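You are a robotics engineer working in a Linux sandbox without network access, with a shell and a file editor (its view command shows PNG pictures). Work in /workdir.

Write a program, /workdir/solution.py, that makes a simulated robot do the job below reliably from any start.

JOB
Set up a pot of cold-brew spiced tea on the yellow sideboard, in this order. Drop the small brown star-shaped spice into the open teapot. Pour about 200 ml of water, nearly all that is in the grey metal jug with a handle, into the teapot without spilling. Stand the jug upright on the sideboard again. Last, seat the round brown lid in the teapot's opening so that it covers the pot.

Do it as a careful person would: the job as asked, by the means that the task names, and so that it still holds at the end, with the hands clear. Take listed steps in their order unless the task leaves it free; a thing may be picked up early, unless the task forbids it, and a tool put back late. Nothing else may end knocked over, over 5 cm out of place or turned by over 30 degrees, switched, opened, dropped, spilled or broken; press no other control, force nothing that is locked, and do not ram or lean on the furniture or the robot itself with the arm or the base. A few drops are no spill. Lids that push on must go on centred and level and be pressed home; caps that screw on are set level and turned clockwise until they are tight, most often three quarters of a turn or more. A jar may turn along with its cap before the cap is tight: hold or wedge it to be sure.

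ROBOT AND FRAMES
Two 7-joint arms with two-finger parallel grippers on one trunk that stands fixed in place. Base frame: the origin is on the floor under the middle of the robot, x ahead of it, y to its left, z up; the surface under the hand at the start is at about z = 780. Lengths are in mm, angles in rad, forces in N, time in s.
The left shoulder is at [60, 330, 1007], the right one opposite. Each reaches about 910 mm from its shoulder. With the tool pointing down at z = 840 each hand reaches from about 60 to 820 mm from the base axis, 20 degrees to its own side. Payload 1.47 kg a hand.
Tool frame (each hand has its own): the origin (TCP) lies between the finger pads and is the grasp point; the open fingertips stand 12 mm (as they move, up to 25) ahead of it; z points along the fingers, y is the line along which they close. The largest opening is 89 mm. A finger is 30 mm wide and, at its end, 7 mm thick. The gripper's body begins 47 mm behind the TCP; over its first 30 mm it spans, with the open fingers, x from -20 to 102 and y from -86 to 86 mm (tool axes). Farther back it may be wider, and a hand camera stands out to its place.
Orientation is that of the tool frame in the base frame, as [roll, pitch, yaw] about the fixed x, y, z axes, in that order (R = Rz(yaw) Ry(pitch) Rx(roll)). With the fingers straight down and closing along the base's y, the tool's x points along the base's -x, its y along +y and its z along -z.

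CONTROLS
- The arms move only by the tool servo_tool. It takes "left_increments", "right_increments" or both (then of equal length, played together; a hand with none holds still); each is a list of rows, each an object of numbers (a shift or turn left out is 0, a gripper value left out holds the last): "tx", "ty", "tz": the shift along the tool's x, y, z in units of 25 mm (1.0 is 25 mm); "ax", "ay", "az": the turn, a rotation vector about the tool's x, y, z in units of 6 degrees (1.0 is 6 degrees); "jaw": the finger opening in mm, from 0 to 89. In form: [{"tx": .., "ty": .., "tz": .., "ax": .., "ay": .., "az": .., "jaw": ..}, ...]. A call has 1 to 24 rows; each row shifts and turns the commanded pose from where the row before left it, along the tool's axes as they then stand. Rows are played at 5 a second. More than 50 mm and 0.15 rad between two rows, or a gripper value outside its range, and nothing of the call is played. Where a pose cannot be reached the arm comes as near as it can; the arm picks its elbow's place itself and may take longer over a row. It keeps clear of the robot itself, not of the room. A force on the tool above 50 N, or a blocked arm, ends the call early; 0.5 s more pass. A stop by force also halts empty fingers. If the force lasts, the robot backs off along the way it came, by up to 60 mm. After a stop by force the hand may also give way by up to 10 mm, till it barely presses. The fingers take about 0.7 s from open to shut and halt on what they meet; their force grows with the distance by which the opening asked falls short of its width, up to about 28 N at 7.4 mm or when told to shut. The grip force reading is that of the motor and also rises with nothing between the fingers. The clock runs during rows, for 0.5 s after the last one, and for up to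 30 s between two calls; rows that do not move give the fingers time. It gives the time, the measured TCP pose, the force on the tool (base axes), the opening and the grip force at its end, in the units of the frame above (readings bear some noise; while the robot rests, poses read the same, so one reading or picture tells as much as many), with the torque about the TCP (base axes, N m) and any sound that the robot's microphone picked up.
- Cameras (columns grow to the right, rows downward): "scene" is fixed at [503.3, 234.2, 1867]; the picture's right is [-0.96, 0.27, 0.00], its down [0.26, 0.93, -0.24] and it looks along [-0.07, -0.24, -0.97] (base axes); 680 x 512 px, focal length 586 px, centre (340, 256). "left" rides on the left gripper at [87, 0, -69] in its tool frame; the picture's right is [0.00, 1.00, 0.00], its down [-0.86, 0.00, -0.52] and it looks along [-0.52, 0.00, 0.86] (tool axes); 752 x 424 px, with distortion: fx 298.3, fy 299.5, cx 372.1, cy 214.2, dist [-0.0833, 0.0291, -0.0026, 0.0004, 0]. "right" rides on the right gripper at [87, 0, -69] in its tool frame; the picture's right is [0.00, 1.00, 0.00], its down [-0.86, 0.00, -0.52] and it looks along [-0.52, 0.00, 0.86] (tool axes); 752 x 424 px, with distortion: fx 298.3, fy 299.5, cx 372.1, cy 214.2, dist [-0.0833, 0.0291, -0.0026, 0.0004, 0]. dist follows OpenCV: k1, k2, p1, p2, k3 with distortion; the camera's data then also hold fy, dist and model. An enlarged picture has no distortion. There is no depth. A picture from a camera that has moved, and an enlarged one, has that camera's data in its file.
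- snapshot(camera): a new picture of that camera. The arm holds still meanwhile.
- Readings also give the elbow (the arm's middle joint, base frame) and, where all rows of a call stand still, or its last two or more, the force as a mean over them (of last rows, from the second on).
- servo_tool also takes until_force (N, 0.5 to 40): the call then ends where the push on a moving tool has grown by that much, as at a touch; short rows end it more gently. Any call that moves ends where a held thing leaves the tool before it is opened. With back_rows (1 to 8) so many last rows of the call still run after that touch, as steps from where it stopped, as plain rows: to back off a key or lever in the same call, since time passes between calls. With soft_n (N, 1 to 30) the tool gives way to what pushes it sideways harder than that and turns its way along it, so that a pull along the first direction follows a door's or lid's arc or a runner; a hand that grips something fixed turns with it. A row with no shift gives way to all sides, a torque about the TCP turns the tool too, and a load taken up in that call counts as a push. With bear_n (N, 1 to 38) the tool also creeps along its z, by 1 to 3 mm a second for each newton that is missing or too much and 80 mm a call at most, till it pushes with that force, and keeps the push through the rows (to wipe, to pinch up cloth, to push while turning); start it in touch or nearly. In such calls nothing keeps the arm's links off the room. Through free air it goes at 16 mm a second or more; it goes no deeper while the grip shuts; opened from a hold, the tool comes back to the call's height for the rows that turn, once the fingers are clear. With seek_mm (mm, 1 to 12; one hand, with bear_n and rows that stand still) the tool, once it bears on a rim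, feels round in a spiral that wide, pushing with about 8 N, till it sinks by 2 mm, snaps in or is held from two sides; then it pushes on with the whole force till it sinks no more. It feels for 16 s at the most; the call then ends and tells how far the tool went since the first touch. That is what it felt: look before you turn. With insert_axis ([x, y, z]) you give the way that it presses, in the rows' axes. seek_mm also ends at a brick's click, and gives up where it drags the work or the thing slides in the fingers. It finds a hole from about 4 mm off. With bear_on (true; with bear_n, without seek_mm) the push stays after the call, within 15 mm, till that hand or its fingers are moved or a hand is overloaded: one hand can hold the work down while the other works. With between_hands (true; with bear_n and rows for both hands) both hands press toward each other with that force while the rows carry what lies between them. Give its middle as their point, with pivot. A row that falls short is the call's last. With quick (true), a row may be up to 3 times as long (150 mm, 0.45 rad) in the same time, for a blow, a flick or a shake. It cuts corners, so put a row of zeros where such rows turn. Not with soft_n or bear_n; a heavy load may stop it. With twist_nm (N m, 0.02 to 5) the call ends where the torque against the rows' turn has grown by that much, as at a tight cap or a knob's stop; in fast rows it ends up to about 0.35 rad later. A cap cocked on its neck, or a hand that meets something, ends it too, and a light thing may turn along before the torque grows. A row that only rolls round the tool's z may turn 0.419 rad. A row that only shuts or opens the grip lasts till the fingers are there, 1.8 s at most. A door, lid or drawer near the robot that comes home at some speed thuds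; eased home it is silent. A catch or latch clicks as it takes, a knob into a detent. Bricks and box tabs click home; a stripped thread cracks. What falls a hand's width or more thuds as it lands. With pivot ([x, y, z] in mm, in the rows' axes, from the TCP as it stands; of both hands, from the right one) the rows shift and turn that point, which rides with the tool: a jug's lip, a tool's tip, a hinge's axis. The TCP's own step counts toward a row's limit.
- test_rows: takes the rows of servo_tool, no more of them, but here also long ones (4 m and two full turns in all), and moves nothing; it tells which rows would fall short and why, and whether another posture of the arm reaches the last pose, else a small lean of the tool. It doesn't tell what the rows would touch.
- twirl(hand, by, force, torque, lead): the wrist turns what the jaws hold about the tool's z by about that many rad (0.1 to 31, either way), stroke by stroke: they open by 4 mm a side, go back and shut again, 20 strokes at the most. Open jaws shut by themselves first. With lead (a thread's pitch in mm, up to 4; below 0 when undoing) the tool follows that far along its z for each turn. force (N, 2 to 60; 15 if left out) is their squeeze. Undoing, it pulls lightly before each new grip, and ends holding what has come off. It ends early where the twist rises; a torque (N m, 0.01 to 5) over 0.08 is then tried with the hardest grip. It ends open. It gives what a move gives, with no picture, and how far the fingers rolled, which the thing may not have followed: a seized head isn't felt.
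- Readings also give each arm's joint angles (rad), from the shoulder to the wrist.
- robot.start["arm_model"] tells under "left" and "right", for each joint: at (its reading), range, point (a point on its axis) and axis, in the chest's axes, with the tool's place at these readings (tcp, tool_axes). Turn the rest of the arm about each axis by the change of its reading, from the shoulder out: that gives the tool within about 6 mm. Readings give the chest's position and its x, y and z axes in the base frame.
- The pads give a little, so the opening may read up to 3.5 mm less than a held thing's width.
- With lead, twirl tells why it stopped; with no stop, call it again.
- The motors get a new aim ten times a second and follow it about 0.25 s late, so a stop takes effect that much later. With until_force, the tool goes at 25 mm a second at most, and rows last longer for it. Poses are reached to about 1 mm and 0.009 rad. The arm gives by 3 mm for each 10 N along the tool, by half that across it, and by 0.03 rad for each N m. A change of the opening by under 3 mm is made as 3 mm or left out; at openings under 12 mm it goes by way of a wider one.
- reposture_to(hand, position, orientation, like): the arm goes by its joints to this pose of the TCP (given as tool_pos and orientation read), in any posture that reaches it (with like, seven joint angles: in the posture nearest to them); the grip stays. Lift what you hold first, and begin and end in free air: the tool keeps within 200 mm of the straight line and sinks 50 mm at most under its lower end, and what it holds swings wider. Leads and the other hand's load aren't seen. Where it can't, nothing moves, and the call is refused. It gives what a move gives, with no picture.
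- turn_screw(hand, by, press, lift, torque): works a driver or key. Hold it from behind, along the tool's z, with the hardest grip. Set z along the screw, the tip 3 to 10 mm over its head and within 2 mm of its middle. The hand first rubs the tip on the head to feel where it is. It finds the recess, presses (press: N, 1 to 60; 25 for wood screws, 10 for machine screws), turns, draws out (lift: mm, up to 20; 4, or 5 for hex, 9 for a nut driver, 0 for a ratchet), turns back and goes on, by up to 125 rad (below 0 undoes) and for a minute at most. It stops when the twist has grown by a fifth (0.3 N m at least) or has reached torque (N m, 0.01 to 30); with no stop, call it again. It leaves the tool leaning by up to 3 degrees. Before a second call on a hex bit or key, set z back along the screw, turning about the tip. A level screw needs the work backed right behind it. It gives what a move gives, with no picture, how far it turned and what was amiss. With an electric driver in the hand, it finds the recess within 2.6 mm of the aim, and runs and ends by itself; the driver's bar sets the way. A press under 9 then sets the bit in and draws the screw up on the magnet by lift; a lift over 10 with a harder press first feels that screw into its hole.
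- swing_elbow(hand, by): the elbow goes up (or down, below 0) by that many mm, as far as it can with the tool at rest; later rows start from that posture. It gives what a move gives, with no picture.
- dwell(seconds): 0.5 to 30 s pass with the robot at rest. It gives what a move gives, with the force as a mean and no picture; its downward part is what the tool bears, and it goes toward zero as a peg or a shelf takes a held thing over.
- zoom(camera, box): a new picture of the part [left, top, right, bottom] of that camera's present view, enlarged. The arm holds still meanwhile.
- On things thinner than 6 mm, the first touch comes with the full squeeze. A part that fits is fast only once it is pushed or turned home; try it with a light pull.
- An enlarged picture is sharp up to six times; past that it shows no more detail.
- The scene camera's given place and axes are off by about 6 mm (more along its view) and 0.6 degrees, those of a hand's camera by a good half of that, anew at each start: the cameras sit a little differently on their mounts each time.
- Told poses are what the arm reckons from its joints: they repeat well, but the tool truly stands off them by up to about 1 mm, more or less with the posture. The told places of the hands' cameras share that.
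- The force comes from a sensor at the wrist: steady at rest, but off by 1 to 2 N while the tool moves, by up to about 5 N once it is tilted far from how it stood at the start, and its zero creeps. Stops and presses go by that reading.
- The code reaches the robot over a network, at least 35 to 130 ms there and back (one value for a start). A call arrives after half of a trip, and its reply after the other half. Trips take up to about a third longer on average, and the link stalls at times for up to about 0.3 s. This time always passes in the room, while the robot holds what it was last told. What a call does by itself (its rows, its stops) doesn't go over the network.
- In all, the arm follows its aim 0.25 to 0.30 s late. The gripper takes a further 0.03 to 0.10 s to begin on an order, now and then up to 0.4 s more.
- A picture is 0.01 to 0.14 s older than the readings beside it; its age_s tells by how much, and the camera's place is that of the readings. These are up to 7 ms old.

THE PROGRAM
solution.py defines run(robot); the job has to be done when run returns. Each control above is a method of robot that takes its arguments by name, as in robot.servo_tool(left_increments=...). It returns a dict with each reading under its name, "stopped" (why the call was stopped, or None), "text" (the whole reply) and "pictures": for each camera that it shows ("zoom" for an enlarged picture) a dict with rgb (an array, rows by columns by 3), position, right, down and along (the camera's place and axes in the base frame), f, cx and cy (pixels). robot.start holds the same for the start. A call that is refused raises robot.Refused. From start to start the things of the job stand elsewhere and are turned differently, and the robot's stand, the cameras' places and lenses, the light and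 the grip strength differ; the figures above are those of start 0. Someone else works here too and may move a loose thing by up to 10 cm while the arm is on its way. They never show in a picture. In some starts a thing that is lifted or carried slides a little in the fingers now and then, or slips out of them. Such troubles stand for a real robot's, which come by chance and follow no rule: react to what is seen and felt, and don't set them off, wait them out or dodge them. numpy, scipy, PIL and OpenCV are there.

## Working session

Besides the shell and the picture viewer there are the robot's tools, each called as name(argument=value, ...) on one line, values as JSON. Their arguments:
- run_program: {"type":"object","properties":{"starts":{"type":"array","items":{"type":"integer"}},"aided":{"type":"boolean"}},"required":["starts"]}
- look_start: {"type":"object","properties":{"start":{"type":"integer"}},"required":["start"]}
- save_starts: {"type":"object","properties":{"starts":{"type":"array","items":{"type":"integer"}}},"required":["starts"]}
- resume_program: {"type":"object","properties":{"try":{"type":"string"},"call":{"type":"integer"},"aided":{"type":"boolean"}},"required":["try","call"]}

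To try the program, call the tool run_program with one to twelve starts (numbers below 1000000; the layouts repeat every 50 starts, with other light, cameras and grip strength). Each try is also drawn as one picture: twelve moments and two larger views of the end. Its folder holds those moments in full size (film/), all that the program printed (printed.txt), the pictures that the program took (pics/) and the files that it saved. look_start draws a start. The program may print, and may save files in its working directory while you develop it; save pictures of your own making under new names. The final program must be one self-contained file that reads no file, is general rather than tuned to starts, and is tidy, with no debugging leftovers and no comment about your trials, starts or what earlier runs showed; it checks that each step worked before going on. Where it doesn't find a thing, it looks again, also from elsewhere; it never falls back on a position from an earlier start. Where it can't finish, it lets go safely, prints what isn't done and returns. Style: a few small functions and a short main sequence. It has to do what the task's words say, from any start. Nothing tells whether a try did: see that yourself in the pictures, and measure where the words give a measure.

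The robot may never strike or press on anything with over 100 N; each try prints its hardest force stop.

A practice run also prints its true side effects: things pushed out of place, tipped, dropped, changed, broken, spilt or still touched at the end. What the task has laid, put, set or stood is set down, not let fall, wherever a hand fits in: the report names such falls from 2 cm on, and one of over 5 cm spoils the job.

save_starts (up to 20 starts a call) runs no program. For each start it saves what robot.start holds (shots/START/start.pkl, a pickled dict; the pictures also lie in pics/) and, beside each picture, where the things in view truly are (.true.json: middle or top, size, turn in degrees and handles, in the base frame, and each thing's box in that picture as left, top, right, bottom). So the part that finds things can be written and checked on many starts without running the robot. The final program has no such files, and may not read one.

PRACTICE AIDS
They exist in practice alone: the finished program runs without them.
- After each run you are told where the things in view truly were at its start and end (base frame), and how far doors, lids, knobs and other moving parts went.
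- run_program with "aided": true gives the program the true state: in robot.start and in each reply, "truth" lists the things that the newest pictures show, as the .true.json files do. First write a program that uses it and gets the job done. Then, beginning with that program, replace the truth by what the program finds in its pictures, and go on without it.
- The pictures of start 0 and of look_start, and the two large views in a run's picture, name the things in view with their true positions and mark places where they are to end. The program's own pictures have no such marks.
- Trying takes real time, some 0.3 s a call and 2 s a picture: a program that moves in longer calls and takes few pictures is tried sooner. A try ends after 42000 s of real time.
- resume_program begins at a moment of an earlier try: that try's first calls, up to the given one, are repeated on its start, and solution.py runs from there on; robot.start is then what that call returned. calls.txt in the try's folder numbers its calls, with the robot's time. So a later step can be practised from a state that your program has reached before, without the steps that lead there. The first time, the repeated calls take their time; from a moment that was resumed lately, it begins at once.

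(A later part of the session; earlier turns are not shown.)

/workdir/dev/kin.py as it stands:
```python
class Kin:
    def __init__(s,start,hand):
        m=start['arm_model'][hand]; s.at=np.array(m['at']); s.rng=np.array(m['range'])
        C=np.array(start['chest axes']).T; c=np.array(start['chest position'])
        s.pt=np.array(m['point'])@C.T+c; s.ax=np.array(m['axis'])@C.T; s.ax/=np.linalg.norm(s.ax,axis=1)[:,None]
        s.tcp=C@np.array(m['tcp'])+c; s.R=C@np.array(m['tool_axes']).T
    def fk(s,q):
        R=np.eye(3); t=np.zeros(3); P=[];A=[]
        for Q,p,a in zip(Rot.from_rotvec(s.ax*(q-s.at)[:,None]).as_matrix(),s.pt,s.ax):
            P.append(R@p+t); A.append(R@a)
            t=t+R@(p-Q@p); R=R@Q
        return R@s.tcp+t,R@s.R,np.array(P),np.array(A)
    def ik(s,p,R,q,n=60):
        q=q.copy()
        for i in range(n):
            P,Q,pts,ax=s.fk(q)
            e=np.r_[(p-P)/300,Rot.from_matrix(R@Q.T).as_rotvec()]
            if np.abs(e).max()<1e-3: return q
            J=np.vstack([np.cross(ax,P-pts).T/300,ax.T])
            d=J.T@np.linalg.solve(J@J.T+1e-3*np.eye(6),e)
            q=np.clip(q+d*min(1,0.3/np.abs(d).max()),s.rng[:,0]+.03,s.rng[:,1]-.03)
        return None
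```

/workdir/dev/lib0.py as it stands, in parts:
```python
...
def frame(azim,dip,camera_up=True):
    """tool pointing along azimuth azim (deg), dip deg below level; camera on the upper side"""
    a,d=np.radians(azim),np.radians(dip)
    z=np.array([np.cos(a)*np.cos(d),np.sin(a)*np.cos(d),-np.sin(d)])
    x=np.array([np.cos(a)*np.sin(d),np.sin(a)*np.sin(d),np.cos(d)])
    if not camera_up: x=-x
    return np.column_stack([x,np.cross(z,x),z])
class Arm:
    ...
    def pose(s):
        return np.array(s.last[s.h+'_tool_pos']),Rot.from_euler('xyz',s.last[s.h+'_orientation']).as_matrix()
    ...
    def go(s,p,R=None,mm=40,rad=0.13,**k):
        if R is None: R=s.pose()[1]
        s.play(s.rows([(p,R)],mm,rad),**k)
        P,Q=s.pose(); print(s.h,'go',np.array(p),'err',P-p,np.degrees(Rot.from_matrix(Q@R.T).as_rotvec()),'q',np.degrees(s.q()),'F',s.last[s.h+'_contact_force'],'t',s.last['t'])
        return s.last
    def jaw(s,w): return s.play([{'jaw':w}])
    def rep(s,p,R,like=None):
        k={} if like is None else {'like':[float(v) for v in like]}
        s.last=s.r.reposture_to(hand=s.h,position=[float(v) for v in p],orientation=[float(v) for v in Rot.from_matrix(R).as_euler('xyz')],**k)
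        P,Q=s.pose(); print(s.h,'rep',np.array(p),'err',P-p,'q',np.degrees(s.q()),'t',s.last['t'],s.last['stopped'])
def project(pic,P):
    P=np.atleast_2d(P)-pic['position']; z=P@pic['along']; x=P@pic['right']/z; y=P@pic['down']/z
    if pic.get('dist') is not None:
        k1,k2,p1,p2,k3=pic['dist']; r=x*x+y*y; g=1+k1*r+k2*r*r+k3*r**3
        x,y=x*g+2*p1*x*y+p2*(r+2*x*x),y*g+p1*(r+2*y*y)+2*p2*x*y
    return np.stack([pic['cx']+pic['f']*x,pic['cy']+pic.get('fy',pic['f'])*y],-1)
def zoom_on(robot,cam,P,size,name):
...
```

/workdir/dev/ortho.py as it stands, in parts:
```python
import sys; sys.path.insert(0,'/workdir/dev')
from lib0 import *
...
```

run_program(starts=[12], aided=true)

```text
start 12: the program ran to its end; ended at 118 s after 66 calls; force stops 0; side effects: none; picture: runs/009_start12/film.png
truly, at the start (base frame, mm): star anise middle [339.0, -101.0, 784.0], turned 118.0 degrees; teapot middle [623.0, 34.0, 839.0], turned 14.0 degrees; pewter jug middle [539.0, -193.0, 850.0], turned 8.0 degrees; yellow sideboard top top [555.0, 255.0, 780.0], turned -90.0 degrees; teapot lid middle [337.0, 142.0, 800.0], turned 17.0 degrees; parsley plant middle [500.0, 280.0, 889.0], turned -90.0 degrees; right buffet lamp middle [560.0, -420.0, 1180.0], turned 180.0 degrees
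truly, at the end (base frame, mm): star anise middle [339.0, -101.0, 784.0], turned 118.0 degrees; teapot middle [623.0, 34.0, 839.0], turned 14.0 degrees; pewter jug middle [536.0, -190.0, 850.0], turned 4.0 degrees; teapot lid middle [337.0, 142.0, 800.0], turned 17.0 degrees; right buffet lamp middle [560.0, -420.0, 1180.0], turned 180.0 degrees; yellow sideboard ring drawer middle [461.0, -282.0, 664.0], slid to 0.0 (shut 0.0, open 323.0); right buffet lamp cord middle [719.0, -473.0, 786.0]
truly, parts that move: yellow sideboard ring drawer slides from 0 (shut) to 323 (open) mm: 0 at the start, 0 to 0 on the way, 0 at the end; yellow sideboard linen drawer slides from 0 (shut) to 323 (open) mm: 0 at the start, 0 to 0 on the way, 0 at the end
. ] err [-1.1 -2.2 -0.4] [ 1.  -0.1 -0.2] q [ 75.    4.3 -57.4 100.4   4.3  77.3  28.8] F [0.2, 0.2, -6.7] t 39.2
[0.11, 0.08, -6.75]
right go [ 651.    64.  1060.7] err [ 0.6  0.5 -1.1] [-0.4  0.1 -0.1] q [ 68.6  26.1 -45.1  92.2  56.9  35.3  35.3] F [-0.4, 0.1, -5.6] t 48.4
60 [-0.52, 0.59, -5.44] [-0.38, 0.28, -0.1] 11.2 [703.0, 93.0, 986.0] -32.0 61 [ 59.9  27.5 -31.1  93.6  91.3  22.3   1.9] [631.2  40.8 979.2]
68 [-0.95, 0.71, -5.71] [-0.39, 0.29, -0.16] 11.2 [702.0, 92.0, 981.0] -34.0 69 [ 57.9  26.  -28.8  96.9 115.2  23.7 -22.4] [631.8  40.9 962.4]
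73 [-1.02, 0.79, -5.04] [-0.41, 0.31, -0.19] 11.2 [701.0, 91.0, 976.0] -36.0 74 [ 57.6  25.5 -29.8 100.5 129.7  29.5 -36.7] [633.   41.3 949.7]
78 [-1.1, 0.89, -4.33] [-0.39, 0.31, -0.18] 11.2 [699.0, 88.0, 971.0] -37.0 79 [ 57.7  25.  -30.7 104.4 138.9  35.2 -46.1] [631.5  40.5 938.3]
83 [-1.11, 0.85, -3.61] [-0.4, 0.34, -0.2] 11.2 [697.0, 87.0, 966.0] -38.0 84 [ 56.8  25.3 -30.9 108.5 145.8  43.6 -52.7] [631.6  41.1 926.1]
88 [-1.33, 1.06, -3.81] [-0.36, 0.32, -0.27] 11.2 [694.0, 83.0, 960.0] -40.0 89 [ 55.9  26.2 -30.7 112.4 151.5  52.1 -58.4] [631.9  40.4 914. ]
93 [-1.57, 1.16, -3.07] [-0.39, 0.37, -0.28] 11.2 [692.0, 80.0, 964.0] -42.0 94 [ 56.5  27.4 -31.9 115.5 155.9  60.4 -61.2] [632.   41.9 911.4]
98 [-1.82, 1.44, -3.04] [-0.33, 0.35, -0.32] 11.2 [688.0, 76.0, 969.0] -43.0 99 [ 55.3  28.3 -31.2 118.1 158.9  68.3 -63.8] [632.1  40.8 910.3]
103 [-1.58, 1.08, -2.85] [-0.36, 0.4, -0.26] 11.2 [685.0, 72.0, 975.0] -45.0 104 [ 54.   29.7 -30.1 120.1 161.6  76.2 -65.3] [631.6  41.  911.3]
60 [-0.96, 0.54, -3.22] [-0.26, 0.17, -0.13] 11.2 [704.0, 94.0, 987.0] -32.0 61 [ 58.3  27.2 -28.9  93.5  91.6  21.5   0.9] [632.2  41.3 979.1]
right go [ 523.5 -159.6 1051. ] err [ 0.8 -0.4  1.2] [ 0.4 -0.1  0.1] q [ 68.9   4.1 -50.8  99.9   3.5  77.3  29.4] F [0.3, -0.1, -4.5] t 103.2
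[-0.1, -0.04, -4.79]
right go [ 523.5 -159.6  911. ] err [-0.4 -1.3 -0.6] [-0.4  0.5  0.1] q [ 67.8  12.5 -50.4 116.3  11.3  56.7  23.8] F [-0.2, -0.2, -4.8] t 109.4
STOPPED stopped in row 4 (right hand): the force on the tool changed by as much as was asked; the commanded pose now lies on the row's line, as far along as the tool got
right go [ 523.5 -159.6  891. ] err [-0.9 -0.8 15.9] [-0.7  0.4  0. ] q [ 67.7  12.9 -50.  116.6  11.2  56.2  24. ] F [0.1, -0.1, -4.3] t 110.8
right go [ 523.5 -159.6  981. ] err [-0.9  0.2  0. ] [-0.1  0.  -0. ] q [ 68.7   6.2 -50.4 109.8   5.1  66.4  28.3] F [0.1, 0.0, -0.4] t 114.1
[0.13, 0.04, -0.4]
```

```bash
cd /workdir/runs/009_start12; grep -v '^[0-9]' printed.txt | head -16 | cut -c1-220; python3 - <<'E'
import sys,glob; sys.path.insert(0,'/workdir/dev')
from lib0 import *
def rect(name,ax):
    z,p,F=pickle.load(open(name+'.pkl','rb')); k=1.6
    W,U=np.meshgrid(np.arange(-330,40,1/k),np.arange(120,-120,-1/k))
    P=p+W[...,None]*F[:,2]+U[...,None]*F[:,ax]
    uv=project(z,P.reshape(-1,3)).reshape(*W.shape,2).astype(np.float32)-0.5
    im=cv2.remap(z['rgb'],uv[...,0],uv[...,1],cv2.INTER_LINEAR)
    for w in range(-300,40,50): cv2.line(im,(int((w+330)*k),0),(int((w+330)*k),999),(0,255,255),1); cv2.putText(im,str(w),(int((w+330)*k),12),0,.4,(255,0,0))
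    for u in range(-100,120,50): cv2.line(im,(0,int((120-u)*k)),(999,int((120-u)*k)),(0,255,255),1); cv2.putText(im,str(u),(0,int((120-u)*k)),0,.4,(255,0,0))
    return im
a=np.hstack([rect('o_yz89',1),rect('o_yz45',1),rect('o_xz',0)])
p=sorted(glob.glob('pics/*right.png'))
ims=[np.array(Image.open(a).convert('RGB').resize((592,334))) for a in [p[1],p[4],p[5],p[6],p[8],'pend.png']]
Image.fromarray(np.vstack([a,np.hstack(ims[:3]),np.hstack(ims[3:])])).save('/tmp/m.png')
E
```

```text
left go [ 250  400 1200] err [-0.3 -0.2  0.8] [0. 0. 0.] q [  47.3  -55.7  -22.8  111.2  -21.8  120.4 -157.5] F [0.0, -0.2, -0.1] t 2.6
right go [ 420  -80 1150] err [ 0.2 -0.6 -0.3] [-0.1 -0.1 -0.1] q [  57.9   -6.2  -21.2   93.2   -2.4   92.5 -113.2] F [0.2, -0.2, -0.3] t 4.2
right go [ 420  -80 1150] err [-0.1  0.6 -0.3] [0.2 0.  0.2] q [ 53.3  -6.  -17.1  93.2  -1.6  92.4 -53.9] F [-0.4, 0.2, -0.2] t 6.6
right go [ 420  -80 1150] err [-0.3  0.6 -0.2] [-0.1  0.2  0. ] q [ 49.4  -5.5 -13.4  92.7  -1.3  92.9   0.9] F [0.0, 0.0, -0.2] t 8.9
right go [ 560   20 1120] err [-0.3 -0.7  0. ] [0. 0. 0.] q [ 11.1  12.1  26.2 135.    2.1 -56.2  -6.6] F [-1.6, -0.2, 1.9] t 12.4
right go [ 560   20 1120] err [ 0.1 -0.7  1. ] [-0.  -0.1 -0.2] q [ -5.5  14.9  45.4 134.8   4.9 -56.3  76.6] F [-1.5, 0.1, 1.8] t 19.8
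right go [ 420  -80 1100] err [-0.2 -0.1 -0.5] [ 0.3 -0.2  0.4] q [ 81.6 -10.9 -41.8 103.7  -7.2  84.2  95.6] F [-0.4, -0.1, -0.5] t 23.9
right go [ 523.5 -159.6  981. ] err [-0.2  0.2 -0.2] [-0.3  0.1  0.1] q [ 75.8   7.7 -58.2 109.5   6.9  66.7  27. ] F [-0.1, 0.4, 0.2] t 26.9
right go [ 523.5 -159.6  901. ] err [-0.2  0.8  0.4] [0.1 0.2 0. ] q [ 73.3  15.2 -56.4 117.1  15.7  55.4  20.8] F [-0.1, 0.4, -0.1] t 30.8
[1.78, -1.56, 0.74]
right go [ 523.5 -159.6 1051. ] err [-1.1 -2.2 -0.4] [ 1.  -0.1 -0.2] q [ 75.    4.3 -57.4 100.4   4.3  77.3  28.8] F [0.2, 0.2, -6.7] t 39.2
[0.11, 0.08, -6.75]
right go [ 651.    64.  1060.7] err [ 0.6  0.5 -1.1] [-0.4  0.1 -0.1] q [ 68.6  26.1 -45.1  92.2  56.9  35.3  35.3] F [-0.4, 0.1, -5.6] t 48.4
right go [ 523.5 -159.6 1051. ] err [ 0.8 -0.4  1.2] [ 0.4 -0.1  0.1] q [ 68.9   4.1 -50.8  99.9   3.5  77.3  29.4] F [0.3, -0.1, -4.5] t 103.2
[-0.1, -0.04, -4.79]
right go [ 523.5 -159.6  911. ] err [-0.4 -1.3 -0.6] [-0.4  0.5  0.1] q [ 67.8  12.5 -50.4 116.3  11.3  56.7  23.8] F [-0.2, -0.2, -4.8] t 109.4
```

View /tmp/m.png

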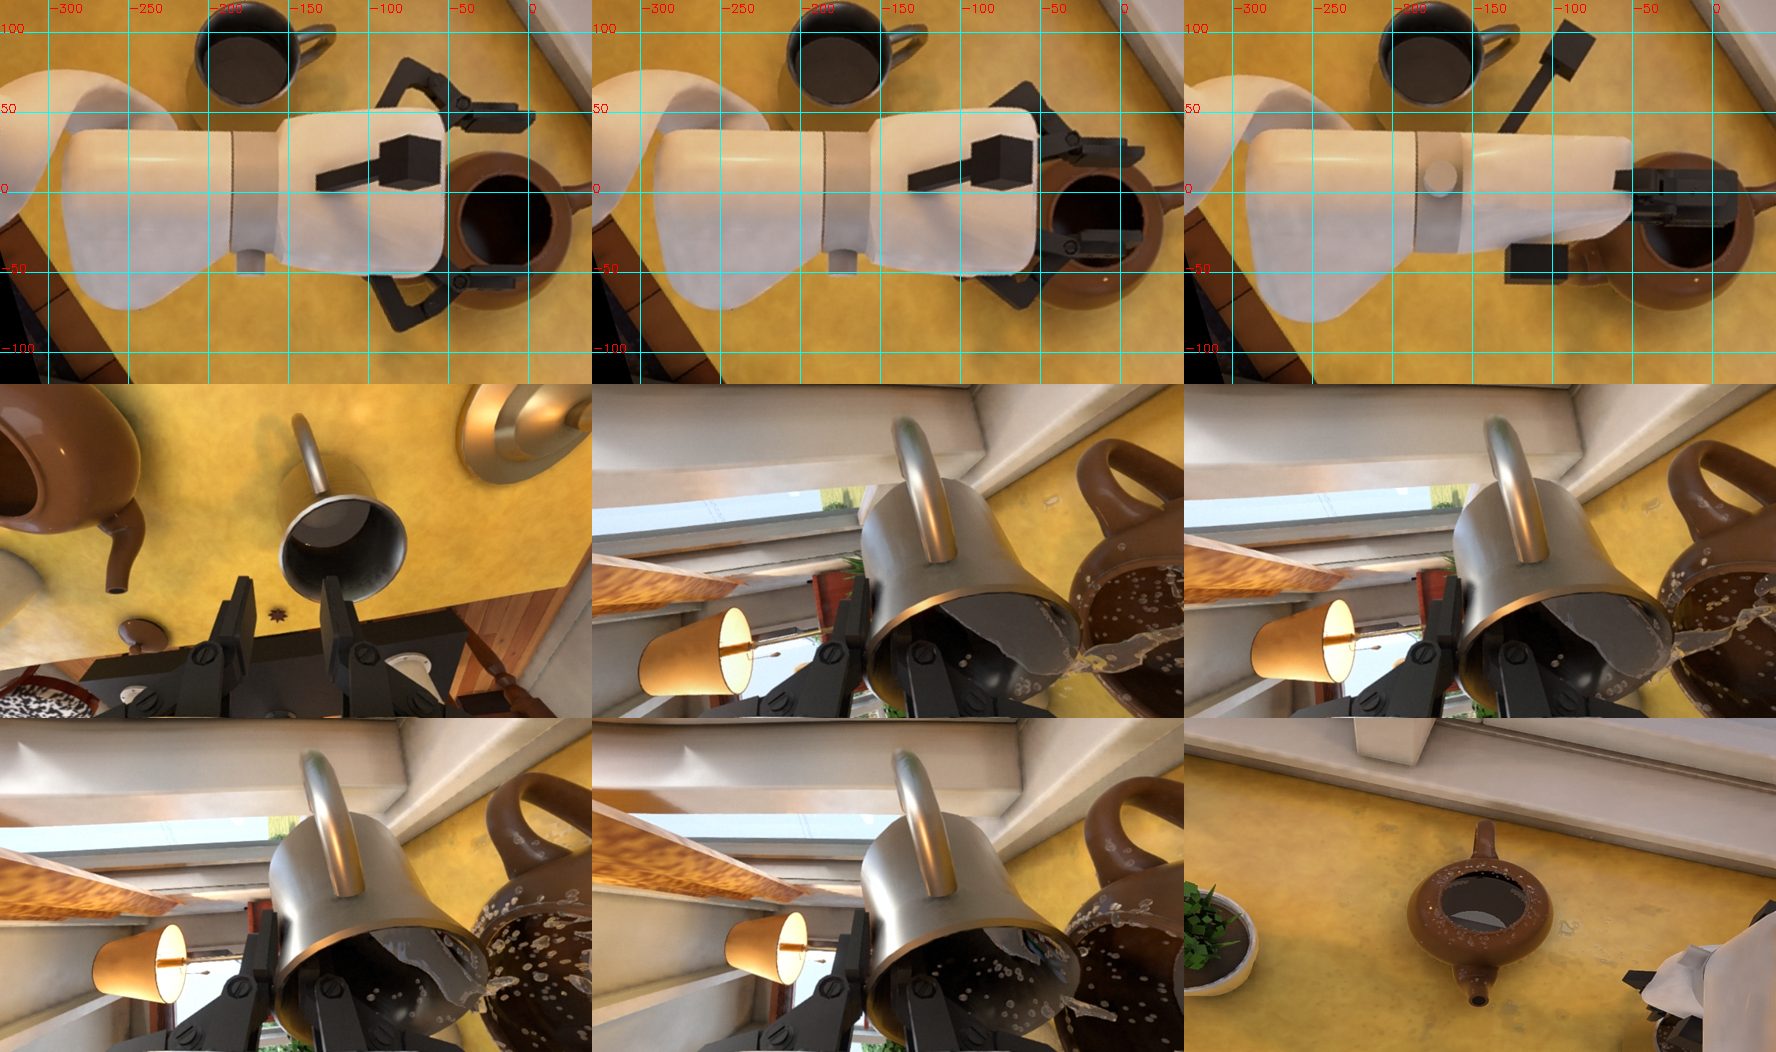

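```bash
cd /workdir; cat dev/lib0.py dev/kin.py > solution.py; cat >> solution.py <<'E'
import io,contextlib
def truth(rep,name):
    return ([t for t in rep['truth'] if t['name']==name]+[None])[0]
def unit(a): return np.array([np.cos(np.radians(a)),np.sin(np.radians(a)),0])
Z=np.array([0,0,1.])
def quiet(): return contextlib.redirect_stdout(io.StringIO())
def run(robot):
    R=Arm(robot,'right'); L=Arm(robot,'left')
    D=frame(180,90)
    t=truth(robot.start,'teapot'); pot=np.array(t['centre'])+3.7*unit(t['yaw']); pot[2]=899
    s=np.array(truth(robot.start,'star anise')['centre'])
    with quiet():
        L.go([250,400,1200])
        R.go(s+[0,0,100],D); R.jaw(50); R.go(s+[0,0,28]); R.go(s+[0,0,0],mm=4,until_force=5)
    print('table touch at 50',R.pose()[0],R.last['right_contact_force'])
    with quiet():
        R.go(s+[0,0,35]); R.jaw(30); R.go(s+[0,45,35]); R.go(s+[0,45,0],mm=4,until_force=5)
    print('table touch at 30',R.pose()[0],R.last['right_contact_force']); z=R.pose()[0][2]
    with quiet():
        R.go(s+[0,45,45]); R.jaw(50); R.go(s+[0,0,45]); R.go([s[0],s[1],z+2.5]); R.jaw(0); R.go(s+[0,0,100])
    d=robot.snapshot(camera='right'); print(R.last['right_grip_width'],truth(d,'star anise'))
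    with quiet():
        R.go([s[0],s[1],1050]); R.go(pot+[0,0,150]); robot.snapshot(camera='right'); R.go(pot+[0,0,15]); robot.snapshot(camera='right'); R.jaw(42); R.go(pot+[0,0,120])
    d=robot.snapshot(camera='right'); print(truth(d,'star anise'))
    with quiet():
        R.go([300,-250,1150])
        l=np.array(truth(robot.start,'teapot lid')['centre']); l[2]=814
        L.go(l+[0,0,120]); L.jaw(45); robot.snapshot(camera='left'); L.go(l+[0,0,16],mm=10); L.jaw(0); L.go(l+[0,0,60])
    d=robot.snapshot(camera='left'); print(L.last['left_grip_width'],L.last['left_contact_force'],truth(d,'teapot lid'))
    with quiet():
        L.go([l[0],l[1],1000]); L.go(pot+[0,0,100])
    for off in ((0,0),(2,0),(4,0),(6,0),(9,0),(0,3),(0,5),(0,8),(0,0)):
        with quiet():
            L.go(pot+[*off,58]); L.go(pot+[*off,25],mm=3,until_force=5)
        d=robot.snapshot(camera='left'); j=truth(d,'teapot lid'); print(off,'touch',L.pose()[0],L.last['left_contact_force'],j['centre'],j['tilt'],j['foot_top_z'])
        with quiet(): L.jaw(45); L.go(L.pose()[0]+[0,0,70])
        d=robot.snapshot(camera='left'); j=truth(d,'teapot lid'); print('    released',j['centre'],j['tilt'],j['foot_top_z'],truth(d,'teapot')['centre'])
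        if off==(0,0):
            with quiet(): zoom_on(robot,'left',pot,150,'seated')
        with quiet():
            l=np.array(j['handles'][0]); L.go(l+[0,0,14],mm=10,until_force=8); L.jaw(0); L.go(L.pose()[0]+[0,0,30])
E
```

```text
(no output)
```

run_program(starts=[20], aided=true)

```text
start 20: the program ran to its end; ended at 145 s after 119 calls; force stops 0; side effects: teapot lid is still touched; picture: runs/010_start20/film.png
truly, at the start (base frame, mm): star anise middle [361.0, -28.0, 784.0], turned -123.0 degrees; teapot middle [576.0, 30.0, 839.0], turned 94.0 degrees; pewter jug middle [537.0, -193.0, 850.0], turned 5.0 degrees; yellow sideboard top top [505.0, 255.0, 780.0], turned -90.0 degrees; teapot lid middle [353.0, 59.0, 800.0], turned -8.0 degrees; parsley plant middle [450.0, 280.0, 889.0], turned -90.0 degrees; right buffet lamp middle [510.0, -420.0, 1180.0], turned 180.0 degrees
truly, at the end (base frame, mm): star anise middle [361.0, -28.0, 784.0], turned -123.0 degrees; teapot middle [577.0, 31.0, 839.0], turned 94.0 degrees; pewter jug middle [537.0, -193.0, 850.0], turned 5.0 degrees; yellow sideboard top top [505.0, 255.0, 780.0], turned -90.0 degrees; teapot lid middle [577.0, 36.0, 941.0], turned -14.0 degrees; parsley plant middle [450.0, 280.0, 889.0], turned -90.0 degrees; right buffet lamp middle [510.0, -420.0, 1180.0], turned 180.0 degrees; yellow sideboard linen drawer middle [412.0, 255.0, 664.0], slid to 0.0 (shut 0.0, open 323.0)
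truly, parts that move: yellow sideboard ring drawer slides from 0 (shut) to 323 (open) mm: 0 at the start, 0 to 0 on the way, 0 at the end; yellow sideboard linen drawer slides from 0 (shut) to 323 (open) mm: 0 at the start, 0 to 0 on the way, 0 at the end
table touch at 50 [360.6 -28.  803.1] [0.1, -0.2, 0.4]
table touch at 30 [360.5  18.3 818.2] [-0.1, -0.2, 0.6]
0.0 {'name': 'star anise', 'centre': [361.0, -28.0, 784.0], 'size': [32.0, 32.0, 8.0], 'yaw': -123.0, 'tilt': 0, 'foot_top_z': [780.0, 788.0]}
{'name': 'star anise', 'centre': [361.0, -28.0, 784.0], 'size': [32.0, 32.0, 8.0], 'yaw': -123.0, 'tilt': 0, 'foot_top_z': [780.0, 788.0]}
19.8 [-0.1, 0.0, -0.2] {'name': 'teapot lid', 'centre': [352.0, 58.0, 844.0], 'size': [86.0, 86.0, 40.0], 'yaw': -10.0, 'tilt': 0, 'foot_top_z': [824.0, 864.0], 'handles': [[352.0, 58.0, 859.0]]}
(0, 0) touch [576.5  33.6 939. ] [0.0, 0.1, 0.2] [576.0, 33.0, 909.0] 0 [889.0, 929.0]
    released [576.0, 33.0, 909.0] 0 [889.0, 929.0] [576.0, 30.0, 839.0]
(2, 0) touch [577.9  33.8 939.1] [-0.2, 0.0, 0.5] [578.0, 34.0, 909.0] 0 [889.0, 929.0]
    released [578.0, 34.0, 909.0] 0 [889.0, 929.0] [576.0, 30.0, 839.0]
(4, 0) touch [578.7  33.1 939.3] [-0.2, -0.1, 0.6] [579.0, 33.0, 909.0] 0 [889.0, 929.0]
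    released [579.0, 33.0, 909.0] 0 [889.0, 929.0] [576.0, 30.0, 839.0]
(6, 0) touch [580.5  33.4 939.3] [-1.8, 0.7, 0.8] [579.0, 33.0, 909.0] 0 [889.0, 930.0]
    released [579.0, 33.0, 909.0] 0 [889.0, 929.0] [577.0, 31.0, 839.0]
(9, 0) touch [585.4  33.9 945.6] [-0.2, 0.2, -0.1] [584.0, 34.0, 916.0] 1 [895.0, 936.0]
    released [580.0, 34.0, 910.0] 11 [882.0, 938.0] [577.0, 31.0, 839.0]
(0, 3) touch [576.5  35.2 940.2] [0.9, -1.5, 0.8] [579.0, 35.0, 911.0] 9 [883.0, 939.0]
    released [579.0, 35.0, 910.0] 7 [885.0, 936.0] [577.0, 31.0, 839.0]
(0, 5) touch [576.3  37.1 942.7] [0.8, -2.1, -0.2] [577.0, 37.0, 911.0] 4 [887.0, 935.0]
    released [578.0, 37.0, 909.0] 0 [889.0, 929.0] [577.0, 31.0, 839.0]
(0, 8) touch [575.8  41.9 944.8] [-0.1, -0.2, -0.7] [577.0, 42.0, 916.0] 1 [894.0, 937.0]
    released [576.0, 39.0, 911.0] 13 [879.0, 943.0] [577.0, 31.0, 839.0]
(0, 0) touch [576.7  35.  939.9] [1.8, 1.2, 0.6] [576.0, 37.0, 910.0] 7 [884.0, 936.0]
    released [576.0, 37.0, 910.0] 6 [884.0, 936.0] [577.0, 31.0, 839.0]
```

```bash
cd /workdir; cat > dev/data.py <<'E'
import json,pickle,numpy as np
def U(a): return np.array([np.cos(np.radians(a)),np.sin(np.radians(a)),0])
def true_places(things):
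    T={t['name']:t for t in things}; o={}
    if 'pewter jug' in T: j=T['pewter jug']; o['jug']=np.array(j['centre'])-23.5*U(j['yaw'])+[0,0,71]; o['handle']=j['yaw']
    if 'teapot' in T: j=T['teapot']; o['teapot']=np.array(j['centre'])+3.7*U(j['yaw'])+[0,0,60]; o['potyaw']=j['yaw']
    if 'teapot lid' in T: o['lid']=np.array(T['teapot lid']['centre'])-[0,0,8]
    if 'star anise' in T: o['star']=np.array(T['star anise']['centre'])
    if 'right buffet lamp' in T: o['lamp']=np.array(T['right buffet lamp']['centre'])
    if 'parsley plant' in T: o['plant']=np.array(T['parsley plant']['centre'])
    if 'yellow sideboard top' in T: o['board']=np.array(T['yellow sideboard top']['top'])
    return o
def load(s):
    d=pickle.load(open(f'/workdir/shots/{s}/start.pkl','rb'))
    return d,true_places(sum([json.load(open(f'/workdir/shots/{s}/pics/000_{c}.true.json'))['things'] for c in ('scene','left','right')],[]))
E
python3 - <<'E'
import sys; sys.path.insert(0,'/workdir/dev')
from lib0 import *; from data import *
np.set_printoptions(precision=2)
def feats(rgb):
    l=np.log(cv2.GaussianBlur(rgb.astype(np.float32),(0,0),0.7)+8)
    return np.dstack([l[...,0]-l[...,1],l[...,1]-l[...,2],l[...,1]])
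def samp(f,pic,P):
    uv=project(pic,P).astype(int); ok=(uv[:,0]>=0)&(uv[:,1]>=0)&(uv[:,0]<f.shape[1])&(uv[:,1]<260)
    return f[uv[ok,1],uv[ok,0]]
rng=np.random.default_rng(0)
def disc(c,r0,r1,n=300):
    a=rng.uniform(0,6.28,n); r=np.sqrt(rng.uniform(r0**2,r1**2,n)); return c+np.c_[r*np.cos(a),r*np.sin(a),0*a]
S={}; tabs=[]; ims=[]
for s in range(30):
    d,T=load(s)
    for c in ('left','right'):
        pic=d['pictures'][c]; f=feats(pic['rgb'])
        P=np.c_[rng.uniform(330,640,3000),rng.uniform(-300,250,3000),np.full(3000,780)]
        t=samp(f,pic,P); m=np.median(t,0); tabs.append(m)
        for n,P in dict(table=P,lid=disc(T['lid'],0,32),star=disc(T['star'],0,6),potring=disc(T['teapot']-[0,0,8],48,56),pothole=disc(T['teapot'],0,28),jugin=disc(T['jug'],0,32),lamp=disc(T['lamp']*[1,1,0]+[0,0,800],25,55),jugshadow=disc(T['jug']-[0,0,141],60,80)).items():
            S.setdefault(n,[]).append(samp(f,pic,P)-m)
        if c=='right' and s in (1,5,8,10):
            g=f-m; ims.append(np.hstack([np.clip(128+g[...,0]*250,0,255),np.clip(128+g[...,1]*150,0,255),np.clip(200+g[...,2]*100,0,255)])[:330].astype(np.uint8))
tabs=np.array(tabs); print(tabs.min(0),tabs.max(0))
for n,v in S.items():
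    a=np.vstack(v); med=np.array([np.median(x,0) for x in v if len(x)>20])
    print(n,'pix 5/50/95',*np.percentile(a,[5,50,95],0).T,' per-pic min/max',*np.array([med.min(0),med.max(0)]).T)
Image.fromarray(np.vstack(ims)).resize((1692,990)).save('/tmp/m.png')
E
```

```text
Traceback (most recent call last):
  File "<stdin>", line 20, in <module>
KeyError: 'lamp'
```

View /tmp/m.png

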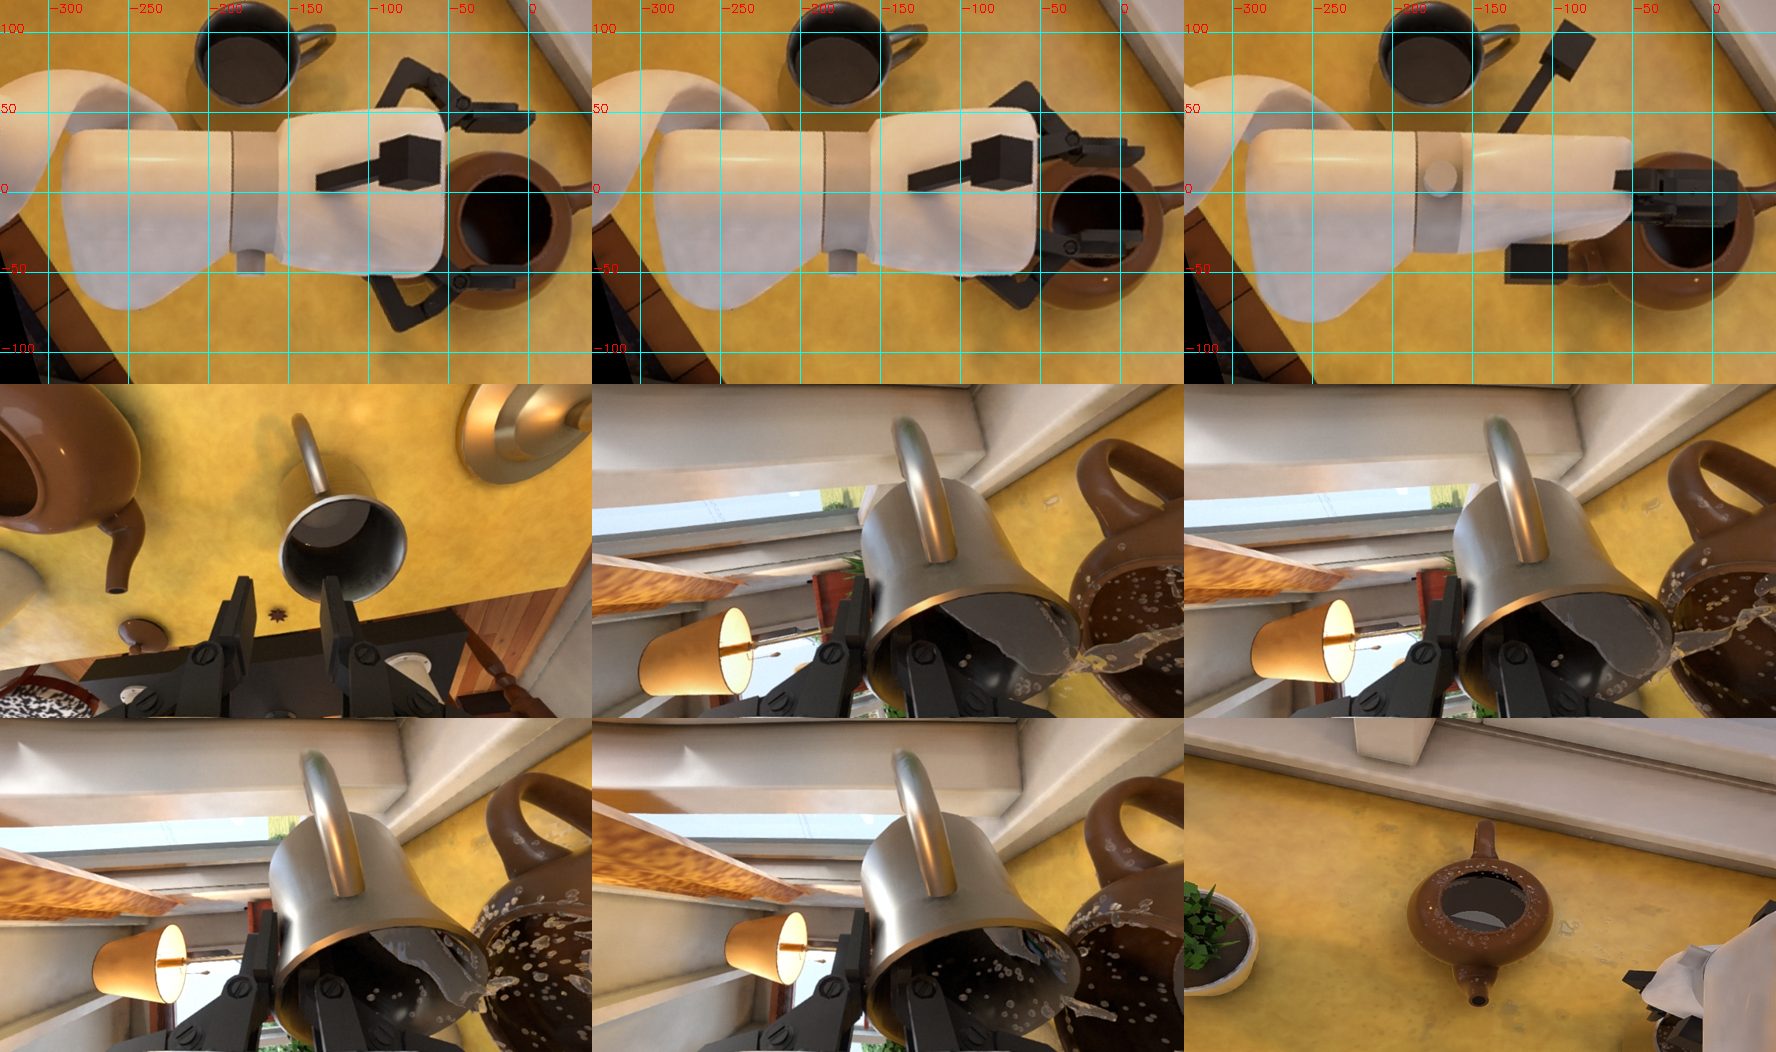

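```bash
cd /workdir; sed -i "s/    return o$/    if 'board' in o: o.setdefault('lamp',o['board']+[5,-675,400]); o.setdefault('plant',o['board']+[-55,25,109])\n    return o/" dev/data.py
cat > /tmp/col.py <<'E'
import sys; sys.path.insert(0,'/workdir/dev')
from lib0 import *; from data import *
np.set_printoptions(precision=2)
def feats(rgb):
    l=np.log(cv2.GaussianBlur(rgb.astype(np.float32),(0,0),0.7)+8)
    return np.dstack([l[...,0]-l[...,1],l[...,1]-l[...,2],l[...,1]])
def samp(f,pic,P):
    uv=project(pic,P).astype(int); ok=(uv[:,0]>=0)&(uv[:,1]>=0)&(uv[:,0]<f.shape[1])&(uv[:,1]<260)
    return f[uv[ok,1],uv[ok,0]]
rng=np.random.default_rng(0)
def disc(c,r0,r1,n=300):
    a=rng.uniform(0,6.28,n); r=np.sqrt(rng.uniform(r0**2,r1**2,n)); return c+np.c_[r*np.cos(a),r*np.sin(a),0*a]
S={}; tabs=[]; ims=[]
for s in range(30):
    d,T=load(s)
    for c in ('left','right'):
        pic=d['pictures'][c]; f=feats(pic['rgb'])
        P=np.c_[rng.uniform(330,640,3000),rng.uniform(-300,250,3000),np.full(3000,780)]
        t=samp(f,pic,P); m=np.median(t,0); tabs.append(m)
        for n,P in dict(table=P,lid=disc(T['lid'],0,32),star=disc(T['star'],0,6),potring=disc(T['teapot']-[0,0,8],48,56),pothole=disc(T['teapot'],0,28),jugin=disc(T['jug'],0,32),lamp=disc(T['lamp']*[1,1,0]+[0,0,800],25,55),jugshadow=disc(T['jug']-[0,0,141],60,80)).items():
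            S.setdefault(n,[]).append(samp(f,pic,P)-m)
        if c=='right' and s in (1,5,8,10):
            g=f-m; ims.append(np.hstack([np.clip(128+g[...,0]*250,0,255),np.clip(128+g[...,1]*150,0,255),np.clip(200+g[...,2]*100,0,255)])[:330].astype(np.uint8))
tabs=np.array(tabs); print(tabs.min(0),tabs.max(0))
for n,v in S.items():
    a=np.vstack(v); med=np.array([np.median(x,0) for x in v if len(x)>20])
    print(n,'pix 5/50/95',*np.percentile(a,[5,50,95],0).T,' per-pic min/max',*np.array([med.min(0),med.max(0)]).T)
Image.fromarray(np.vstack(ims)).resize((1692,990)).save('/tmp/m.png')
E
python3 /tmp/col.py
```

```text
[0.05 0.61 4.91] [0.34 0.9  5.52]
table pix 5/50/95 [-0.09  0.    0.23] [-0.46  0.    0.19] [-1.09  0.    0.17]  per-pic min/max [0. 0.] [0. 0.] [-0.  0.]
lid pix 5/50/95 [0.06 0.2  0.28] [-0.56 -0.26 -0.11] [-1.1  -0.9  -0.61]  per-pic min/max [0.1  0.48] [-0.54 -0.11] [-1.09 -0.68]
star pix 5/50/95 [0.16 0.3  0.36] [-0.57 -0.47 -0.13] [-1.33 -1.19 -0.9 ]  per-pic min/max [0.13 0.6 ] [-0.61  0.01] [-1.34 -0.66]
potring pix 5/50/95 [-0.01  0.21  0.29] [-0.48 -0.23 -0.07] [-0.95 -0.81 -0.08]  per-pic min/max [0.13 0.44] [-0.32 -0.11] [-0.95 -0.67]
pothole pix 5/50/95 [0.15 0.35 0.55] [-0.69 -0.5   0.2 ] [-2.86 -2.63 -1.82]  per-pic min/max [0.16 0.68] [-0.67  0.07] [-2.74 -2.  ]
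jugin pix 5/50/95 [-0.21 -0.09  0.04] [-0.72 -0.58 -0.42] [-2.37 -1.55 -0.75]  per-pic min/max [-0.19 -0.02] [-0.69 -0.41] [-2.11 -0.79]
lamp pix 5/50/95 [-0.12  0.02  0.16] [-0.5  -0.27  0.1 ] [-0.84 -0.56  0.05]  per-pic min/max [-0.03  0.25] [-0.38 -0.14] [-0.69 -0.31]
jugshadow pix 5/50/95 [-0.1   0.02  0.11] [-0.58  0.07  0.23] [-1.96 -0.2   0.01]  per-pic min/max [-0.04  0.07] [-0.17  0.22] [-0.45 -0.03]
```

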